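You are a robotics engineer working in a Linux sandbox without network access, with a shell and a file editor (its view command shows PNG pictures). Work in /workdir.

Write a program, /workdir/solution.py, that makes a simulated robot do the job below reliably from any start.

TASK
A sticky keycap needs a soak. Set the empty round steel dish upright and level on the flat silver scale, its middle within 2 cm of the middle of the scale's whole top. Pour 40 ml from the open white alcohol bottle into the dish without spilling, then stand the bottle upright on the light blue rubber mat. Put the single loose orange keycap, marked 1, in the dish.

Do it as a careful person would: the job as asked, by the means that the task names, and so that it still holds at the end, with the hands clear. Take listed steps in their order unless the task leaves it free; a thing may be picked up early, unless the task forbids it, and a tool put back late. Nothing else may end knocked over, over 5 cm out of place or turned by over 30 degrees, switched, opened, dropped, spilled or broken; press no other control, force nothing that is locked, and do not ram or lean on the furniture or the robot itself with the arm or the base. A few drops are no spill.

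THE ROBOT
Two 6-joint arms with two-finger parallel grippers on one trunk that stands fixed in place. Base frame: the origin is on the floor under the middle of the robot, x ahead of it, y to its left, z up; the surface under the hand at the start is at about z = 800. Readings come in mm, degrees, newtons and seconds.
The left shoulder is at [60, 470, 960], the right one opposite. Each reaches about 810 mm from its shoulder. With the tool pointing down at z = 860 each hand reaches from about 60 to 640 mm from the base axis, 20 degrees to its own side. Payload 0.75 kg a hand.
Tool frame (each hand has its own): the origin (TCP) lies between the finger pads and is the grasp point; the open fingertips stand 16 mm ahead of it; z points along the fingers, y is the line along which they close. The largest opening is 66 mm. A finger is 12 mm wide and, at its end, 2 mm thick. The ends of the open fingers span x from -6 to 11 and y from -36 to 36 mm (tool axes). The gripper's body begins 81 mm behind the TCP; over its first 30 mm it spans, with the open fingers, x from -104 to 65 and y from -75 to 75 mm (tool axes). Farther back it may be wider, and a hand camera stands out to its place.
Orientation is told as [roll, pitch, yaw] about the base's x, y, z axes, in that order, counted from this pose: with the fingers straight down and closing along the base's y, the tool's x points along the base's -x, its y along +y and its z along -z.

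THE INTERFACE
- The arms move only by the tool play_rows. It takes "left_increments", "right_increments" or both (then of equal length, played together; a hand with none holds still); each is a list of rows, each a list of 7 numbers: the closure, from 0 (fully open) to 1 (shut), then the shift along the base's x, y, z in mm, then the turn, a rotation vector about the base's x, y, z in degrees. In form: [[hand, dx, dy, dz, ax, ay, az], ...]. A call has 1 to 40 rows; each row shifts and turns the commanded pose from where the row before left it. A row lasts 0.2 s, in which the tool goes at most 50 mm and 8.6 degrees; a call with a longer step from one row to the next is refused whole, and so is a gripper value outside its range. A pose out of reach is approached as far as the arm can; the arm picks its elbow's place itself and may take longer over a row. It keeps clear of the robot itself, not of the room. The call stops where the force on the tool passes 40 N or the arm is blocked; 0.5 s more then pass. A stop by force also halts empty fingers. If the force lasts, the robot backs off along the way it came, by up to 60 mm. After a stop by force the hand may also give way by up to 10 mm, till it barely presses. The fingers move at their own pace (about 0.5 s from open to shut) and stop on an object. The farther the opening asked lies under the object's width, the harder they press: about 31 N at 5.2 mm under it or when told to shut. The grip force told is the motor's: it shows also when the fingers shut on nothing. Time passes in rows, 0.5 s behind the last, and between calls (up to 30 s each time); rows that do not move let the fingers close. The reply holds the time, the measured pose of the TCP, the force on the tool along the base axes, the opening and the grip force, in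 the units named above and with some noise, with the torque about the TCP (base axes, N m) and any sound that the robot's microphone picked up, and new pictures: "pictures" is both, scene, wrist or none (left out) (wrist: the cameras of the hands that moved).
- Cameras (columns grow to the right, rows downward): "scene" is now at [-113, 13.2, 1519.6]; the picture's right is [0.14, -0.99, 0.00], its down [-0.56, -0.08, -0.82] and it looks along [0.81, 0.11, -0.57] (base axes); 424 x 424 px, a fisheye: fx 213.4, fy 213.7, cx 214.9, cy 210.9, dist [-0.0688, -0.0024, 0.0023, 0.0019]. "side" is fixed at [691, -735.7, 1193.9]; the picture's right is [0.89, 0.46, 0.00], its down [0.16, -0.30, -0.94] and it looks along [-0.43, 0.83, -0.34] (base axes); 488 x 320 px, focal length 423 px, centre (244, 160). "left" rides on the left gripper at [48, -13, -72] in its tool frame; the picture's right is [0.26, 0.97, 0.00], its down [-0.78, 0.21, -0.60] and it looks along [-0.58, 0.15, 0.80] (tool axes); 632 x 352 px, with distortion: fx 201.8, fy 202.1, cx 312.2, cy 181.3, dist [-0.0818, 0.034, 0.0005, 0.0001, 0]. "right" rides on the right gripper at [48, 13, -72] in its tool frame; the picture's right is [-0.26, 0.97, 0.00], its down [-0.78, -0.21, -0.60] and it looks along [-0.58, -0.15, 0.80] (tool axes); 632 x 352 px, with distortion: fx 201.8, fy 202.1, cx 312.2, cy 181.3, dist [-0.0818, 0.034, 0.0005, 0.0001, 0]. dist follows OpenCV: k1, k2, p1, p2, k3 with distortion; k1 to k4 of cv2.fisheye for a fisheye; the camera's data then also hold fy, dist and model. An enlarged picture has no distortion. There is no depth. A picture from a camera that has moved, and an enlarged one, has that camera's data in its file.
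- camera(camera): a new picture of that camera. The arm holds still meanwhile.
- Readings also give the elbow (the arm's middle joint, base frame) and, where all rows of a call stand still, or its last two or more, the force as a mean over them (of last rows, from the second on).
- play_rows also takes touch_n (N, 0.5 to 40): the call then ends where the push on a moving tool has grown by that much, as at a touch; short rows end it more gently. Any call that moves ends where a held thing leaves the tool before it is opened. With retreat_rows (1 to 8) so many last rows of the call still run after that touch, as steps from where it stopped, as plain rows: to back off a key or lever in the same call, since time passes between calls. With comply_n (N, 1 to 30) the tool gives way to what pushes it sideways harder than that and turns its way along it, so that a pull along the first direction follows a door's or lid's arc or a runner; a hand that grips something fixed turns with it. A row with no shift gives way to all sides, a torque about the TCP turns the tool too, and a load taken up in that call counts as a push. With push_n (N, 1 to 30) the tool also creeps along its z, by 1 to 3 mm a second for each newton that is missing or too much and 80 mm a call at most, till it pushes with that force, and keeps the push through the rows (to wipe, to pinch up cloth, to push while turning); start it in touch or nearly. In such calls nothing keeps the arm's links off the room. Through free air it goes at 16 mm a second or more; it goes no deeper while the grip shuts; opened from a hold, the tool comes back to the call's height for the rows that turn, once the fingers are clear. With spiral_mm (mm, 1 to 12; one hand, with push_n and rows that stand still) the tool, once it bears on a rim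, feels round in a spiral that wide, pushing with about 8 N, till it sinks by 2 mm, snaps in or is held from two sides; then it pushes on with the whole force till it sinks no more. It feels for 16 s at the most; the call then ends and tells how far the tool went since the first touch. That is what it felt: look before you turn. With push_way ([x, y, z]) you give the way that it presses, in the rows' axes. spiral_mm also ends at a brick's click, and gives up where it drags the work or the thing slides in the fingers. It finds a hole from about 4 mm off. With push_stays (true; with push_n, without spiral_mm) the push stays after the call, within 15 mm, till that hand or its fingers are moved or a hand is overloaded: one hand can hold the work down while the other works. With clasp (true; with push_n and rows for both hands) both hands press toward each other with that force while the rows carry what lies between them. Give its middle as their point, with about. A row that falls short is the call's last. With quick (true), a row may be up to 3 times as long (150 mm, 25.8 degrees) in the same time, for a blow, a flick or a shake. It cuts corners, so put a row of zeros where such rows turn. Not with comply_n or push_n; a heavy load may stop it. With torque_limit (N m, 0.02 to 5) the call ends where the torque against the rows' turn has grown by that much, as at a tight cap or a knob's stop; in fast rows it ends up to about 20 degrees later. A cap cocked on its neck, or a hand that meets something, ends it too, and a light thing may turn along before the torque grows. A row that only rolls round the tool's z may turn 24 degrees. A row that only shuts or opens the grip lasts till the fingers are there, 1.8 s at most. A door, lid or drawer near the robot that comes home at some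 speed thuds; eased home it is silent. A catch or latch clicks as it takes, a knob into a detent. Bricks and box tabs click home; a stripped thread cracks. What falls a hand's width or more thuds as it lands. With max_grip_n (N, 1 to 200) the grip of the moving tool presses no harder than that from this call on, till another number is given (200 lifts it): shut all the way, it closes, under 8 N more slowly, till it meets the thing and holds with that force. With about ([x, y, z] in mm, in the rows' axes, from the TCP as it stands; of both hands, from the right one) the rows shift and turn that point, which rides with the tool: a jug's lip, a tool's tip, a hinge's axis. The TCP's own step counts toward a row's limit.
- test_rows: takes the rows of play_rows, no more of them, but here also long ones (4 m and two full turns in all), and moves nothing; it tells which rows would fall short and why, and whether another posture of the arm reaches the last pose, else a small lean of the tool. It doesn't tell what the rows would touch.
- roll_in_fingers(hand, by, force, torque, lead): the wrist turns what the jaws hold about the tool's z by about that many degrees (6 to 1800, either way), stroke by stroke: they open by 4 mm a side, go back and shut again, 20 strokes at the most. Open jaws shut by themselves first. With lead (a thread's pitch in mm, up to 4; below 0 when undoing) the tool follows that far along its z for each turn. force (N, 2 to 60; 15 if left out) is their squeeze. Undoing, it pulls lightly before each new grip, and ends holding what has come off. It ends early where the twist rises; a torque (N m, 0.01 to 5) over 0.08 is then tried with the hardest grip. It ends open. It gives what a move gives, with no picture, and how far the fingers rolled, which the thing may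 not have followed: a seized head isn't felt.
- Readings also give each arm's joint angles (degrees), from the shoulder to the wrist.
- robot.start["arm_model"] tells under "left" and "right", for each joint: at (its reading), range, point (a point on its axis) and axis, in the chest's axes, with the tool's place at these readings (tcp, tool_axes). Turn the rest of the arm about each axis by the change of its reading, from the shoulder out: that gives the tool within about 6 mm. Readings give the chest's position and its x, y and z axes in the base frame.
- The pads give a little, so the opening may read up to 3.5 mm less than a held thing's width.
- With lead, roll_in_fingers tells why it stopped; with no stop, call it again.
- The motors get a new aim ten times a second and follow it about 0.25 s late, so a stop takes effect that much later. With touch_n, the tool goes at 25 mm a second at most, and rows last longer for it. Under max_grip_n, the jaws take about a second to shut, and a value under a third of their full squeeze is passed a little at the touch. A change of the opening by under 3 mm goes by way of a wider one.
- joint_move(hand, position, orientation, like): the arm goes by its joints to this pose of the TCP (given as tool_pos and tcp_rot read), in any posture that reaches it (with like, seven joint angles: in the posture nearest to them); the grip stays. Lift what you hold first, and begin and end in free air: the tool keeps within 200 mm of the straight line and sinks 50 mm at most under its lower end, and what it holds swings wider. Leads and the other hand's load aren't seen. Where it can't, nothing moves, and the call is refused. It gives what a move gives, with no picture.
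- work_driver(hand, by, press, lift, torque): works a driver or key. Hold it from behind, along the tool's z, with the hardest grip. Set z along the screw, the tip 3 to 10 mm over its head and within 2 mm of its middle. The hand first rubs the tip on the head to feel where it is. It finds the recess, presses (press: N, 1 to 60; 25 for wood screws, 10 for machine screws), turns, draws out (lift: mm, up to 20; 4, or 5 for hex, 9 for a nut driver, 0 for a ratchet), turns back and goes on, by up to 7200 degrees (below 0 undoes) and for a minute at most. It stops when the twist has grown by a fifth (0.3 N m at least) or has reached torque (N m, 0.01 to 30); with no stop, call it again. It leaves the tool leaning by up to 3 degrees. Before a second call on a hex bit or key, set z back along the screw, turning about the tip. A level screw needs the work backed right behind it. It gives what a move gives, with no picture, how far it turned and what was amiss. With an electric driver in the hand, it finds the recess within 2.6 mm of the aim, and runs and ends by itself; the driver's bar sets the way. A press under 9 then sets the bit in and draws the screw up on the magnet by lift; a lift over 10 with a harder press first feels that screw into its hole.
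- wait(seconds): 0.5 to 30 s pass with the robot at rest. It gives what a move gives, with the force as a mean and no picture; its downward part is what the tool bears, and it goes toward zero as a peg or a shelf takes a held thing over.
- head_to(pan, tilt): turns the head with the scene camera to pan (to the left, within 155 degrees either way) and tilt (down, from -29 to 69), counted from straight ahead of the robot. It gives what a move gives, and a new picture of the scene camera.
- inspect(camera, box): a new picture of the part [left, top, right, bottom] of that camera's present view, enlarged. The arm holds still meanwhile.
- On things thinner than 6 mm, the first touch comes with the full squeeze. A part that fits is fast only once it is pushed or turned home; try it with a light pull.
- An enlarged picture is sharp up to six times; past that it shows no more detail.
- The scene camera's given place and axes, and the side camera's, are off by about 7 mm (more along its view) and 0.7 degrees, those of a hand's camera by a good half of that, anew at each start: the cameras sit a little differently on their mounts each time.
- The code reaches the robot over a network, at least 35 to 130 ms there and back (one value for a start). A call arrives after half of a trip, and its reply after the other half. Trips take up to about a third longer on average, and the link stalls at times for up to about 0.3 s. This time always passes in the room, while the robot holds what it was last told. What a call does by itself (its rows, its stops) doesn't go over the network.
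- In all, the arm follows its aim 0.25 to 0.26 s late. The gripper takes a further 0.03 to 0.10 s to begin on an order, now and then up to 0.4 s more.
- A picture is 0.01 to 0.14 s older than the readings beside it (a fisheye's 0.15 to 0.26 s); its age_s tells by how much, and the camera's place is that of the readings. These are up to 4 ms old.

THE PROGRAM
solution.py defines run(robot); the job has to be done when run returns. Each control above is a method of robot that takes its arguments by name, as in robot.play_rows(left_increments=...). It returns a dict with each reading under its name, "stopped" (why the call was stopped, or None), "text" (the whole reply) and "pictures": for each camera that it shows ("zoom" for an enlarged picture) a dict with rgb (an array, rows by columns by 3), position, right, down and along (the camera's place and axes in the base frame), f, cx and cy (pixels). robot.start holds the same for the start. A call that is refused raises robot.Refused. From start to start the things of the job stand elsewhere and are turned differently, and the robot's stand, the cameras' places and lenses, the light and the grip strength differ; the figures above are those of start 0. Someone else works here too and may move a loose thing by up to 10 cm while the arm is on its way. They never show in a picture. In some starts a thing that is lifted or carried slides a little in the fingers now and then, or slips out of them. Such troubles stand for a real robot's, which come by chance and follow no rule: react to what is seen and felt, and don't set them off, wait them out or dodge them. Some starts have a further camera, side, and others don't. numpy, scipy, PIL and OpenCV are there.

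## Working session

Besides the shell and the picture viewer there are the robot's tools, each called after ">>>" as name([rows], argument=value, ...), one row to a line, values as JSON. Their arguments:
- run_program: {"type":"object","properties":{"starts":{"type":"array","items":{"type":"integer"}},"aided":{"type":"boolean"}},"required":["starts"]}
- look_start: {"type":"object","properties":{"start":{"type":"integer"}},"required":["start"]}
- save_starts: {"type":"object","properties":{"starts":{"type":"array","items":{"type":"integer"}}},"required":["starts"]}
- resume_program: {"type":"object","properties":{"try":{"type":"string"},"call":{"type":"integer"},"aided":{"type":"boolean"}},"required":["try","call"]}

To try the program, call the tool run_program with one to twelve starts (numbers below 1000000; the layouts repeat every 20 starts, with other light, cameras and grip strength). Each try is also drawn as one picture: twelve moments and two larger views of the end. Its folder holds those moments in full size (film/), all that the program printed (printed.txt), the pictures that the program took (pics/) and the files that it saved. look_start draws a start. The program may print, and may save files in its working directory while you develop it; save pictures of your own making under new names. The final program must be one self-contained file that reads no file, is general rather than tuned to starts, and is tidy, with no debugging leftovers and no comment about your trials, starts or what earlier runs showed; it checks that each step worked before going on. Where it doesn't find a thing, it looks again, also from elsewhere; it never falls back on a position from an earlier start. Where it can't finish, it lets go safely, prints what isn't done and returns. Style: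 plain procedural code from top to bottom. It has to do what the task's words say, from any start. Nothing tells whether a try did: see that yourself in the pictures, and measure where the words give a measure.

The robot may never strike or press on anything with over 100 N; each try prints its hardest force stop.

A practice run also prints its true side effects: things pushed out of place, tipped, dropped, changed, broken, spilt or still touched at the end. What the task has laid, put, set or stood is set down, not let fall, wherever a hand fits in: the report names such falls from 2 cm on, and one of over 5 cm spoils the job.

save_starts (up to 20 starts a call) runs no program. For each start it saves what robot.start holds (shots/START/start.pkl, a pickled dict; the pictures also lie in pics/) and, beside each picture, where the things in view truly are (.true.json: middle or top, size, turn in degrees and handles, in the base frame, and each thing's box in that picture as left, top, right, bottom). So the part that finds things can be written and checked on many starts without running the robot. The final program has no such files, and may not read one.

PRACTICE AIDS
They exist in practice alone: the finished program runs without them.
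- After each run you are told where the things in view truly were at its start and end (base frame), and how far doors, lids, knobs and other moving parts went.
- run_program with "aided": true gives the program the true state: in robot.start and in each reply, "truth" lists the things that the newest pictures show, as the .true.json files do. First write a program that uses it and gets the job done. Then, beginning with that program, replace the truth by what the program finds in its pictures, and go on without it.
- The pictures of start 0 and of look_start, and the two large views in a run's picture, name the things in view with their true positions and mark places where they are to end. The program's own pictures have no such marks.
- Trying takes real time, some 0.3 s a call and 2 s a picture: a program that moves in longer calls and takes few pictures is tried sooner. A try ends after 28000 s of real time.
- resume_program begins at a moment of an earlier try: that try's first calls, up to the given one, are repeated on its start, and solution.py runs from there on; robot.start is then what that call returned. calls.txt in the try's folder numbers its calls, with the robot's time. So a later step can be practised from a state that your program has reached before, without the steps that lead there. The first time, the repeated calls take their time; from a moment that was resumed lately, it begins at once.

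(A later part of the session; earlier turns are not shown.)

>>> run_program(starts=[200,201,202,203,204,205,206,207,208,209,210,211])

```text
start 200: the program ran to its end; ended at 438 s after 411 calls; force stops 0; side effects: none; picture: runs/032_start200/film.png
truly, at the start (base frame, mm): rinsing dish middle [269.0, 287.0, 815.0], turned -34.0 degrees; parts scale pan top [368.0, 70.0, 818.0], turned -90.0 degrees; alcohol bottle middle [384.0, -64.0, 864.0], turned 58.0 degrees; silicone mat middle [590.0, 0.0, 801.0], turned -89.0 degrees; number keycap middle [330.0, -200.0, 804.0], turned -90.0 degrees; dish top [269.0, 287.0, 804.0], turned -34.0 degrees; parts scale tare button middle [264.0, 15.0, 819.0], slid to -0.0 (shut 0.0, open 2.0); parts scale middle [350.0, 70.0, 809.0], turned -90.0 degrees; board brush middle [515.0, -50.0, 807.0], turned -84.0 degrees; pair of tweezers middle [600.0, -212.0, 804.0], turned -6.0 degrees; leg middle [592.0, -217.0, 804.0], turned to -0.0 degrees (shut 0.0, open 4.0); green row board middle [590.0, 70.0, 805.0], turned -87.0 degrees
truly, at the end (base frame, mm): rinsing dish middle [348.0, 70.0, 833.0], turned -44.0 degrees; parts scale pan top [368.0, 70.0, 818.0], turned -90.0 degrees; alcohol bottle middle [580.0, -104.0, 867.0], turned 37.0 degrees; silicone mat middle [590.0, 0.0, 801.0], turned -89.0 degrees; number keycap middle [350.0, 75.0, 826.0], turned -28.0 degrees; dish top [348.0, 70.0, 822.0], turned -44.0 degrees
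truly, parts that move: parts scale tare button slides from 0 (shut) to 2 (open) mm: -0 at the start, -0 to -0 on the way, -0 at the end; leg turns from 0 (shut) to 4 (open) degrees: -0 at the start, -0 to -0 on the way, -0 at the end; solder spool turns from 0 (shut) to 360 (open) degrees: 0 at the start, 0 to 0 on the way, 0 at the end
All is done.

start 201: the program ran to its end; ended at 521 s after 466 calls; force stops 0; side effects: none; picture: runs/032_start201/film.png
truly, at the start (base frame, mm): rinsing dish middle [251.0, 324.0, 815.0], turned 137.0 degrees; parts scale pan top [368.0, 120.0, 818.0], turned -90.0 degrees; alcohol bottle middle [260.0, -81.0, 864.0], turned -117.0 degrees; silicone mat middle [589.0, 18.0, 801.0], turned 88.0 degrees; number keycap middle [330.0, -150.0, 804.0], turned -90.0 degrees; dish top [251.0, 324.0, 804.0], turned 137.0 degrees; parts scale tare button middle [264.0, 65.0, 819.0], slid to -0.0 (shut 0.0, open 2.0); parts scale middle [350.0, 120.0, 809.0], turned -90.0 degrees; iron lead middle [677.0, 332.0, 807.0]; lid middle [630.0, 490.0, 808.0], turned -90.0 degrees; green row board middle [585.0, -52.0, 805.0], turned 90.0 degrees; pair of tweezers middle [600.0, -163.0, 804.0], turned -6.0 degrees; leg middle [592.0, -167.0, 804.0], turned to -0.0 degrees (shut 0.0, open 4.0); lid middle [720.0, 490.0, 845.0], turned -90.0 degrees
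truly, at the end (base frame, mm): rinsing dish middle [348.0, 120.0, 833.0], turned 152.0 degrees; parts scale pan top [368.0, 120.0, 818.0], turned -90.0 degrees; alcohol bottle middle [521.0, -76.0, 867.0], turned -133.0 degrees; silicone mat middle [589.0, 18.0, 801.0], turned 88.0 degrees; number keycap middle [349.0, 128.0, 826.0], turned -117.0 degrees; dish top [348.0, 120.0, 822.0], turned 152.0 degrees
truly, parts that move: parts scale tare button slides from 0 (shut) to 2 (open) mm: -0 at the start, -0 to -0 on the way, -0 at the end; leg turns from 0 (shut) to 4 (open) degrees: -0 at the start, -0 to -0 on the way, -0 at the end; solder spool turns from 0 (shut) to 360 (open) degrees: 0 at the start, 0 to 0 on the way, 0 at the end
Trouble: the bottle has slid in the fingers
All is done.

start 202: the program ran to its end; ended at 499 s after 452 calls; force stops 0; side effects: none; picture: runs/032_start202/film.png
truly, at the start (base frame, mm): rinsing dish middle [253.0, 344.0, 815.0], turned 19.0 degrees; parts scale pan top [368.0, 70.0, 818.0], turned -90.0 degrees; alcohol bottle middle [268.0, -244.0, 864.0], turned 173.0 degrees; silicone mat middle [590.0, 0.0, 801.0], turned -89.0 degrees; number keycap middle [330.0, -200.0, 804.0], turned -90.0 degrees; dish top [253.0, 344.0, 804.0], turned 19.0 degrees; parts scale tare button middle [264.0, 15.0, 819.0], slid to -0.0 (shut 0.0, open 2.0); parts scale middle [350.0, 70.0, 809.0], turned -90.0 degrees; board brush middle [515.0, -50.0, 807.0], turned -84.0 degrees; green row board middle [590.0, 70.0, 805.0], turned -87.0 degrees; pair of tweezers middle [600.0, -212.0, 804.0], turned -6.0 degrees; leg middle [592.0, -217.0, 804.0], turned to -0.0 degrees (shut 0.0, open 4.0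); iron lead middle [677.0, 282.0, 807.0]; lid middle [630.0, 440.0, 808.0], turned -90.0 degrees; solder wire dispenser middle [728.0, 30.0, 807.0], turned 82.0 degrees
truly, at the end (base frame, mm): rinsing dish middle [347.0, 71.0, 833.0], turned 52.0 degrees; parts scale pan top [368.0, 70.0, 818.0], turned -90.0 degrees; alcohol bottle middle [580.0, -103.0, 867.0], turned 157.0 degrees; silicone mat middle [590.0, 0.0, 801.0], turned -89.0 degrees; dish top [347.0, 71.0, 822.0], turned 52.0 degrees
truly, parts that move: parts scale tare button slides from 0 (shut) to 2 (open) mm: -0 at the start, -0 to -0 on the way, -0 at the end; leg turns from 0 (shut) to 4 (open) degrees: -0 at the start, -0 to -0 on the way, -0 at the end; solder spool turns from 0 (shut) to 360 (open) degrees: 0 at the start, 0 to 0 on the way, 0 at the end; reflow plate dial turns from 0 (shut) to 180 (open) degrees: 0 at the start, 0 to 0 on the way, 0 at the end
All is done.

start 203: the program ran to its end; ended at 438 s after 402 calls; force stops 0; side effects: none; picture: runs/032_start203/film.png
truly, at the start (base frame, mm): rinsing dish middle [324.0, 324.0, 815.0], turned 40.0 degrees; parts scale pan top [368.0, 120.0, 818.0], turned -90.0 degrees; alcohol bottle middle [401.0, -97.0, 864.0], turned 175.0 degrees; silicone mat middle [590.0, 50.0, 801.0], turned -89.0 degrees; number keycap middle [330.0, -150.0, 804.0], turned -90.0 degrees; dish top [324.0, 324.0, 804.0], turned 40.0 degrees; parts scale tare button middle [264.0, 65.0, 819.0], slid to -0.0 (shut 0.0, open 2.0); parts scale middle [350.0, 120.0, 809.0], turned -90.0 degrees; board brush middle [515.0, 0.0, 807.0], turned -84.0 degrees; pair of tweezers middle [600.0, -163.0, 804.0],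 turned -6.0 degrees; leg middle [592.0, -167.0, 804.0], turned to -0.0 degrees (shut 0.0, open 4.0); green row board middle [590.0, 120.0, 805.0], turned -87.0 degrees; led board middle [720.0, -140.0, 802.0], turned -95.0 degrees
truly, at the end (base frame, mm): rinsing dish middle [346.0, 120.0, 833.0], turned 14.0 degrees; parts scale pan top [368.0, 120.0, 818.0], turned -90.0 degrees; alcohol bottle middle [581.0, -52.0, 867.0], turned 162.0 degrees; silicone mat middle [590.0, 50.0, 801.0], turned -89.0 degrees; number keycap middle [347.0, 122.0, 826.0], turned -113.0 degrees; dish top [346.0, 120.0, 822.0], turned 14.0 degrees
truly, parts that move: parts scale tare button slides from 0 (shut) to 2 (open) mm: -0 at the start, -0 to -0 on the way, -0 at the end; leg turns from 0 (shut) to 4 (open) degrees: -0 at the start, -0 to -0 on the way, -0 at the end; solder spool turns from 0 (shut) to 360 (open) degrees: 0 at the start, 0 to 0 on the way, 0 at the end; reflow plate dial turns from 0 (shut) to 180 (open) degrees: 0 at the start, 0 to 0 on the way, 0 at the end
All is done.

start 204: the program ran to its end; ended at 505 s after 452 calls; force stops 0; side effects: none; picture: runs/032_start204/film.png
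truly, at the start (base frame, mm): rinsing dish middle [441.0, 299.0, 815.0], turned -179.0 degrees; parts scale pan top [368.0, 70.0, 818.0], turned -90.0 degrees; alcohol bottle middle [265.0, -223.0, 864.0], turned 150.0 degrees; silicone mat middle [590.0, 0.0, 801.0], turned -89.0 degrees; number keycap middle [330.0, -200.0, 804.0], turned -90.0 degrees; dish top [441.0, 299.0, 804.0], turned -179.0 degrees; parts scale middle [350.0, 70.0, 809.0], turned -90.0 degrees; parts scale tare button middle [264.0, 15.0, 819.0], slid to -0.0 (shut 0.0, open 2.0); board brush middle [515.0, -50.0, 807.0], turned -84.0 degrees; pair of tweezers middle [600.0, -212.0, 804.0], turned -6.0 degrees; leg middle [592.0, -217.0, 804.0], turned to -0.0 degrees (shut 0.0, open 4.0); green row board middle [590.0, 70.0, 805.0], turned -87.0 degrees; iron lead middle [677.0, 282.0, 807.0]
truly, at the end (base frame, mm): rinsing dish middle [347.0, 67.0, 833.0], turned 137.0 degrees; parts scale pan top [368.0, 70.0, 818.0], turned -90.0 degrees; alcohol bottle middle [579.0, -102.0, 867.0], turned 132.0 degrees; silicone mat middle [590.0, 0.0, 801.0], turned -89.0 degrees; number keycap middle [349.0, 74.0, 826.0], turned -117.0 degrees; dish top [347.0, 67.0, 822.0], turned 137.0 degrees
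truly, parts that move: parts scale tare button slides from 0 (shut) to 2 (open) mm: -0 at the start, -0 to -0 on the way, -0 at the end; leg turns from 0 (shut) to 4 (open) degrees: -0 at the start, -0 to -0 on the way, -0 at the end; solder spool turns from 0 (shut) to 360 (open) degrees: 0 at the start, 0 to 0 on the way, 0 at the end; reflow plate dial turns from 0 (shut) to 180 (open) degrees: 0 at the start, 0 to 0 on the way, 0 at the end
All is done.

start 205: the program ran to its end; ended at 496 s after 475 calls; force stops 0; side effects: none; picture: runs/032_start205/film.png
truly, at the start (base frame, mm): rinsing dish middle [290.0, 281.0, 815.0], turned -146.0 degrees; parts scale pan top [368.0, 70.0, 818.0], turned -90.0 degrees; alcohol bottle middle [266.0, -208.0, 864.0], turned -15.0 degrees; silicone mat middle [590.0, 0.0, 801.0], turned -89.0 degrees; number keycap middle [330.0, -200.0, 804.0], turned -90.0 degrees; dish top [290.0, 281.0, 804.0], turned -146.0 degrees; parts scale tare button middle [264.0, 15.0, 819.0], slid to -0.0 (shut 0.0, open 2.0); parts scale middle [350.0, 70.0, 809.0], turned -90.0 degrees; board brush middle [515.0, -50.0, 807.0], turned -84.0 degrees; green row board middle [590.0, 70.0, 805.0], turned -87.0 degrees; pair of tweezers middle [600.0, -213.0, 804.0], turned -6.0 degrees; leg middle [592.0, -217.0, 804.0], turned to -0.0 degrees (shut 0.0, open 4.0)
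truly, at the end (base frame, mm): rinsing dish middle [348.0, 70.0, 833.0], turned -162.0 degrees; parts scale pan top [368.0, 70.0, 818.0], turned -90.0 degrees; alcohol bottle middle [581.0, -102.0, 867.0], turned -36.0 degrees; silicone mat middle [590.0, 0.0, 801.0], turned -89.0 degrees; number keycap middle [352.0, 75.0, 826.0], turned -119.0 degrees; dish top [348.0, 70.0, 822.0], turned -162.0 degrees
truly, parts that move: parts scale tare button slides from 0 (shut) to 2 (open) mm: -0 at the start, -0 to -0 on the way, -0 at the end; leg turns from 0 (shut) to 4 (open) degrees: -0 at the start, -0 to -0 on the way, -0 at the end; solder spool turns from 0 (shut) to 360 (open) degrees: 0 at the start, 0 to 0 on the way, 0 at the end; reflow plate dial turns from 0 (shut) to 180 (open) degrees: 0 at the start, 0 to 0 on the way, 0 at the end
All is done.

start 206: the program ran to its end; ended at 478 s after 454 calls; force stops 0; side effects: none; picture: runs/032_start206/film.png
truly, at the start (base frame, mm): rinsing dish middle [307.0, 303.0, 815.0], turned 34.0 degrees; parts scale pan top [368.0, 70.0, 818.0], turned -90.0 degrees; alcohol bottle middle [385.0, -172.0, 864.0], turned 26.0 degrees; silicone mat middle [590.0, 0.0, 801.0], turned -89.0 degrees; number keycap middle [330.0, -200.0, 804.0], turned -90.0 degrees; dish top [307.0, 303.0, 804.0], turned 34.0 degrees; parts scale tare button middle [264.0, 15.0, 819.0], slid to -0.0 (shut 0.0, open 2.0); parts scale middle [350.0, 70.0, 809.0], turned -90.0 degrees; board brush middle [515.0, -50.0, 807.0], turned -84.0 degrees; green row board middle [590.0, 70.0, 805.0], turned -87.0 degrees; iron lead middle [677.0, 282.0, 807.0]; pair of tweezers middle [600.0, -212.0, 804.0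], turned -6.0 degrees; leg middle [592.0, -217.0, 804.0], turned to -0.0 degrees (shut 0.0, open 4.0); lid middle [630.0, 440.0, 808.0], turned -90.0 degrees
truly, at the end (base frame, mm): rinsing dish middle [348.0, 71.0, 833.0], turned 30.0 degrees; parts scale pan top [368.0, 70.0, 818.0], turned -90.0 degrees; alcohol bottle middle [581.0, -105.0, 867.0], turned 14.0 degrees; silicone mat middle [590.0, 0.0, 801.0], turned -89.0 degrees; number keycap middle [349.0, 75.0, 826.0], turned -27.0 degrees; dish top [348.0, 71.0, 822.0], turned 30.0 degrees
truly, parts that move: parts scale tare button slides from 0 (shut) to 2 (open) mm: -0 at the start, -0 to -0 on the way, -0 at the end; leg turns from 0 (shut) to 4 (open) degrees: -0 at the start, -0 to -0 on the way, -0 at the end; solder spool turns from 0 (shut) to 360 (open) degrees: 0 at the start, 0 to 0 on the way, 0 at the end; reflow plate dial turns from 0 (shut) to 180 (open) degrees: 0 at the start, 0 to 0 on the way, 0 at the end
Trouble: the dish was not where it had been seen
All is done.

start 207: the program ran to its end; ended at 498 s after 425 calls; force stops 0; side effects: none; picture: runs/032_start207/film.png
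truly, at the start (base frame, mm): rinsing dish middle [340.0, 260.0, 815.0], turned -166.0 degrees; parts scale pan top [368.0, 20.0, 818.0], turned -90.0 degrees; alcohol bottle middle [264.0, -168.0, 864.0], turned -115.0 degrees; silicone mat middle [590.0, -50.0, 801.0], turned -89.0 degrees; number keycap middle [330.0, -250.0, 804.0], turned -90.0 degrees; dish top [340.0, 260.0, 804.0], turned -166.0 degrees; parts scale middle [350.0, 20.0, 809.0], turned -90.0 degrees; parts scale tare button middle [264.0, -35.0, 819.0], slid to -0.0 (shut 0.0, open 2.0); board brush middle [515.0, -100.0, 807.0], turned -84.0 degrees; green row board middle [590.0, 20.0, 805.0], turned -87.0 degrees; iron lead middle [677.0, 232.0, 807.0]; pair of tweezers middle [600.0, -263.0, 804.0], turned -6.0 degrees; lid middle [630.0, 390.0, 808.0], turned -90.0 degrees
truly, at the end (base frame, mm): rinsing dish middle [347.0, 19.0, 833.0], turned 171.0 degrees; parts scale pan top [368.0, 20.0, 818.0], turned -90.0 degrees; alcohol bottle middle [581.0, -153.0, 867.0], turned -142.0 degrees; silicone mat middle [590.0, -50.0, 801.0], turned -89.0 degrees; dish top [347.0, 19.0, 822.0], turned 171.0 degrees
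truly, parts that move: parts scale tare button slides from 0 (shut) to 2 (open) mm: -0 at the start, -0 to -0 on the way, -0 at the end; leg turns from 0 (shut) to 4 (open) degrees: -0 at the start, -0 to -0 on the way, -0 at the end; solder spool turns from 0 (shut) to 360 (open) degrees: 0 at the start, 0 to 0 on the way, 0 at the end; reflow plate switch turns from -12 (shut) to 12 (open) degrees: -12 at the start, -12 to -12 on the way, -12 at the end; reflow plate dial turns from 0 (shut) to 180 (open) degrees: 0 at the start, 0 to 0 on the way, 0 at the end
All is done.

start 208: the program ran to its end; ended at 518 s after 461 calls; force stops 0; side effects: none; picture: runs/032_start208/film.png
truly, at the start (base frame, mm): rinsing dish middle [435.0, 409.0, 815.0], turned 39.0 degrees; parts scale pan top [368.0, 120.0, 818.0], turned -90.0 degrees; alcohol bottle middle [442.0, -128.0, 864.0], turned -7.0 degrees; silicone mat middle [590.0, 50.0, 801.0], turned -89.0 degrees; number keycap middle [330.0, -150.0, 804.0], turned -90.0 degrees; dish top [435.0, 409.0, 804.0], turned 39.0 degrees; parts scale tare button middle [264.0, 65.0, 819.0], slid to -0.0 (shut 0.0, open 2.0); parts scale middle [350.0, 120.0, 809.0], turned -90.0 degrees; board brush middle [515.0, 0.0, 807.0], turned -84.0 degrees; pair of tweezers middle [600.0, -163.0, 804.0], turned -6.0 degrees; leg middle [592.0, -167.0, 804.0], turned to -0.0 degrees (shut 0.0, open 4.0); green row board middle [590.0, 120.0, 805.0], turned -87.0 degrees
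truly, at the end (base frame, mm): rinsing dish middle [348.0, 120.0, 833.0], turned -1.0 degrees; parts scale pan top [368.0, 120.0, 818.0], turned -90.0 degrees; alcohol bottle middle [579.0, -54.0, 867.0], turned -16.0 degrees; silicone mat middle [590.0, 50.0, 801.0], turned -89.0 degrees; number keycap middle [351.0, 127.0, 826.0], turned -116.0 degrees; dish top [348.0, 120.0, 822.0], turned -1.0 degrees
truly, parts that move: parts scale tare button slides from 0 (shut) to 2 (open) mm: -0 at the start, -0 to -0 on the way, -0 at the end; leg turns from 0 (shut) to 4 (open) degrees: -0 at the start, -0 to -0 on the way, -0 at the end; solder spool turns from 0 (shut) to 360 (open) degrees: 0 at the start, 0 to 0 on the way, 0 at the end; reflow plate dial turns from 0 (shut) to 180 (open) degrees: 0 at the start, 0 to 0 on the way, 0 at the end
All is done.

start 209: the program ran to its end; ended at 539 s after 471 calls; force stops 0; side effects: none; picture: runs/032_start209/film.png
truly, at the start (base frame, mm): rinsing dish middle [359.0, 293.0, 815.0], turned -25.0 degrees; parts scale pan top [368.0, 20.0, 818.0], turned -90.0 degrees; alcohol bottle middle [248.0, -237.0, 864.0], turned 178.0 degrees; silicone mat middle [590.0, -50.0, 801.0], turned -89.0 degrees; number keycap middle [330.0, -250.0, 804.0], turned -90.0 degrees; dish top [359.0, 293.0, 804.0], turned -25.0 degrees; parts scale tare button middle [264.0, -35.0, 819.0], slid to -0.0 (shut 0.0, open 2.0); parts scale middle [350.0, 20.0, 809.0], turned -90.0 degrees; board brush middle [515.0, -100.0, 807.0], turned -84.0 degrees; pair of tweezers middle [600.0, -262.0, 804.0], turned -6.0 degrees; leg middle [592.0, -267.0, 804.0], turned to -0.0 degrees (shut 0.0, open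 4.0); green row board middle [590.0, 20.0, 805.0], turned -87.0 degrees
truly, at the end (base frame, mm): rinsing dish middle [348.0, 20.0, 833.0], turned -49.0 degrees; parts scale pan top [368.0, 20.0, 818.0], turned -90.0 degrees; alcohol bottle middle [580.0, -155.0, 867.0], turned 158.0 degrees; silicone mat middle [590.0, -50.0, 801.0], turned -89.0 degrees; number keycap middle [350.0, 25.0, 826.0], turned -33.0 degrees; dish top [348.0, 20.0, 822.0], turned -49.0 degrees
truly, parts that move: parts scale tare button slides from 0 (shut) to 2 (open) mm: -0 at the start, -0 to -0 on the way, -0 at the end; leg turns from 0 (shut) to 4 (open) degrees: -0 at the start, -0 to -0 on the way, -0 at the end; solder spool turns from 0 (shut) to 360 (open) degrees: 0 at the start, 0 to 0 on the way, 0 at the end; reflow plate dial turns from 0 (shut) to 180 (open) degrees: 0 at the start, 0 to 0 on the way, 0 at the end
All is done.

start 210: the program ran to its end; ended at 494 s after 455 calls; force stops 0; side effects: none; picture: runs/032_start210/film.png
truly, at the start (base frame, mm): rinsing dish middle [282.0, 368.0, 815.0], turned -96.0 degrees; parts scale pan top [368.0, 70.0, 818.0], turned -90.0 degrees; alcohol bottle middle [240.0, -73.0, 864.0], turned 52.0 degrees; silicone mat middle [590.0, 0.0, 801.0], turned -89.0 degrees; number keycap middle [330.0, -200.0, 804.0], turned -90.0 degrees; dish top [282.0, 368.0, 804.0], turned -96.0 degrees; parts scale tare button middle [264.0, 15.0, 819.0], slid to -0.0 (shut 0.0, open 2.0); parts scale middle [350.0, 70.0, 809.0], turned -90.0 degrees; board brush middle [515.0, -50.0, 807.0], turned -84.0 degrees; green row board middle [590.0, 70.0, 805.0], turned -87.0 degrees; pair of tweezers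 middle [600.0, -213.0, 804.0], turned -6.0 degrees; leg middle [592.0, -217.0, 804.0], turned to -0.0 degrees (shut 0.0, open 4.0)
truly, at the end (base frame, mm): rinsing dish middle [347.0, 70.0, 833.0], turned -104.0 degrees; parts scale pan top [368.0, 70.0, 818.0], turned -90.0 degrees; alcohol bottle middle [581.0, -103.0, 867.0], turned 12.0 degrees; silicone mat middle [590.0, 0.0, 801.0], turned -89.0 degrees; number keycap middle [353.0, 74.0, 826.0], turned -39.0 degrees; dish top [347.0, 70.0, 822.0], turned -104.0 degrees
truly, parts that move: parts scale tare button slides from 0 (shut) to 2 (open) mm: -0 at the start, -0 to -0 on the way, -0 at the end; leg turns from 0 (shut) to 4 (open) degrees: -0 at the start, -0 to -0 on the way, -0 at the end; solder spool turns from 0 (shut) to 360 (open) degrees: 0 at the start, 0 to 0 on the way, 0 at the end; reflow plate dial turns from 0 (shut) to 180 (open) degrees: 0 at the start, 0 to 0 on the way, 0 at the end
Trouble: the dish was not where it had been seen
All is done.

start 211: the program ran to its end; ended at 493 s after 450 calls; force stops 0; side effects: none; picture: runs/032_start211/film.png
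truly, at the start (base frame, mm): rinsing dish middle [256.0, 267.0, 815.0], turned 69.0 degrees; parts scale pan top [368.0, 70.0, 818.0], turned -90.0 degrees; alcohol bottle middle [327.0, -253.0, 864.0], turned 97.0 degrees; silicone mat middle [590.0, 0.0, 801.0], turned -89.0 degrees; number keycap middle [330.0, -200.0, 804.0], turned -90.0 degrees; dish top [256.0, 267.0, 804.0], turned 69.0 degrees; parts scale tare button middle [264.0, 15.0, 819.0], slid to -0.0 (shut 0.0, open 2.0); parts scale middle [350.0, 70.0, 809.0], turned -90.0 degrees; board brush middle [515.0, -50.0, 807.0], turned -84.0 degrees; green row board middle [590.0, 70.0, 805.0], turned -87.0 degrees; pair of tweezers middle [600.0, -212.0, 804.0], turned -6.0 degrees; leg middle [592.0, -217.0, 804.0], turned to -0.0 degrees (shut 0.0, open 4.0); iron lead middle [677.0, 282.0, 807.0]; lid middle [630.0, 440.0, 808.0], turned -90.0 degrees; lid middle [720.0, 440.0, 845.0], turned -90.0 degrees; flux jar middle [720.0, 440.0, 824.0], turned -90.0 degrees
truly, at the end (base frame, mm): rinsing dish middle [347.0, 71.0, 833.0], turned 61.0 degrees; parts scale pan top [368.0, 70.0, 818.0], turned -90.0 degrees; alcohol bottle middle [581.0, -104.0, 867.0], turned 89.0 degrees; silicone mat middle [590.0, 0.0, 801.0], turned -89.0 degrees; number keycap middle [349.0, 79.0, 826.0], turned -25.0 degrees; dish top [347.0, 71.0, 822.0], turned 61.0 degrees
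truly, parts that move: parts scale tare button slides from 0 (shut) to 2 (open) mm: -0 at the start, -0 to -0 on the way, -0 at the end; leg turns from 0 (shut) to 4 (open) degrees: -0 at the start, -0 to -0 on the way, -0 at the end; reflow plate dial turns from 0 (shut) to 180 (open) degrees: 0 at the start, 0 to 0 on the way, 0 at the end; solder spool turns from 0 (shut) to 360 (open) degrees: 0 at the start, 0 to 0 on the way, 0 at the end
All is done.
```

```bash
cd /workdir && cat dev/ends.py && python3 dev/ends.py 032 && ls; ls tries 2>/dev/null | tail -20; cmp solution.py dev/final_v7.py && echo same
```

```text
exec(open('/workdir/dev/k.py').read())
import json,os
ims=[]
for d in sorted(glob.glob('/workdir/runs/%s_*'%sys.argv[1]),key=lambda s:int(s.split('start')[-1])):
    F=sorted(glob.glob(d+'/pics/*_zoom.png'),key=lambda s:int(s.split('/')[-1].split('_')[0]))[-11:]
    V=[]
    for f in F:
        j=json.load(open(f.replace('.png','.json'))); j['rgb']=cv2.imread(f)[...,::-1]
        if j['position'][2]>1300 and j['f']<2000: V.append(view_of(j))
    s=find_scale(V)
    rgb,_=from_above(V,818,(s[0]-125,s[1]-235,s[0]+400,s[1]+125),1.2)
    im=np.ascontiguousarray(np.clip(rgb[::-1,::-1]*1.15,0,255).astype(np.uint8))
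    cv2.putText(im,d.split('start')[-1],(200,420),0,0.8,(255,255,0),2)
    ims.append(im)
sheet(ims,6)
dev
pics
runs
shots
solution.py
src
start0
same
```

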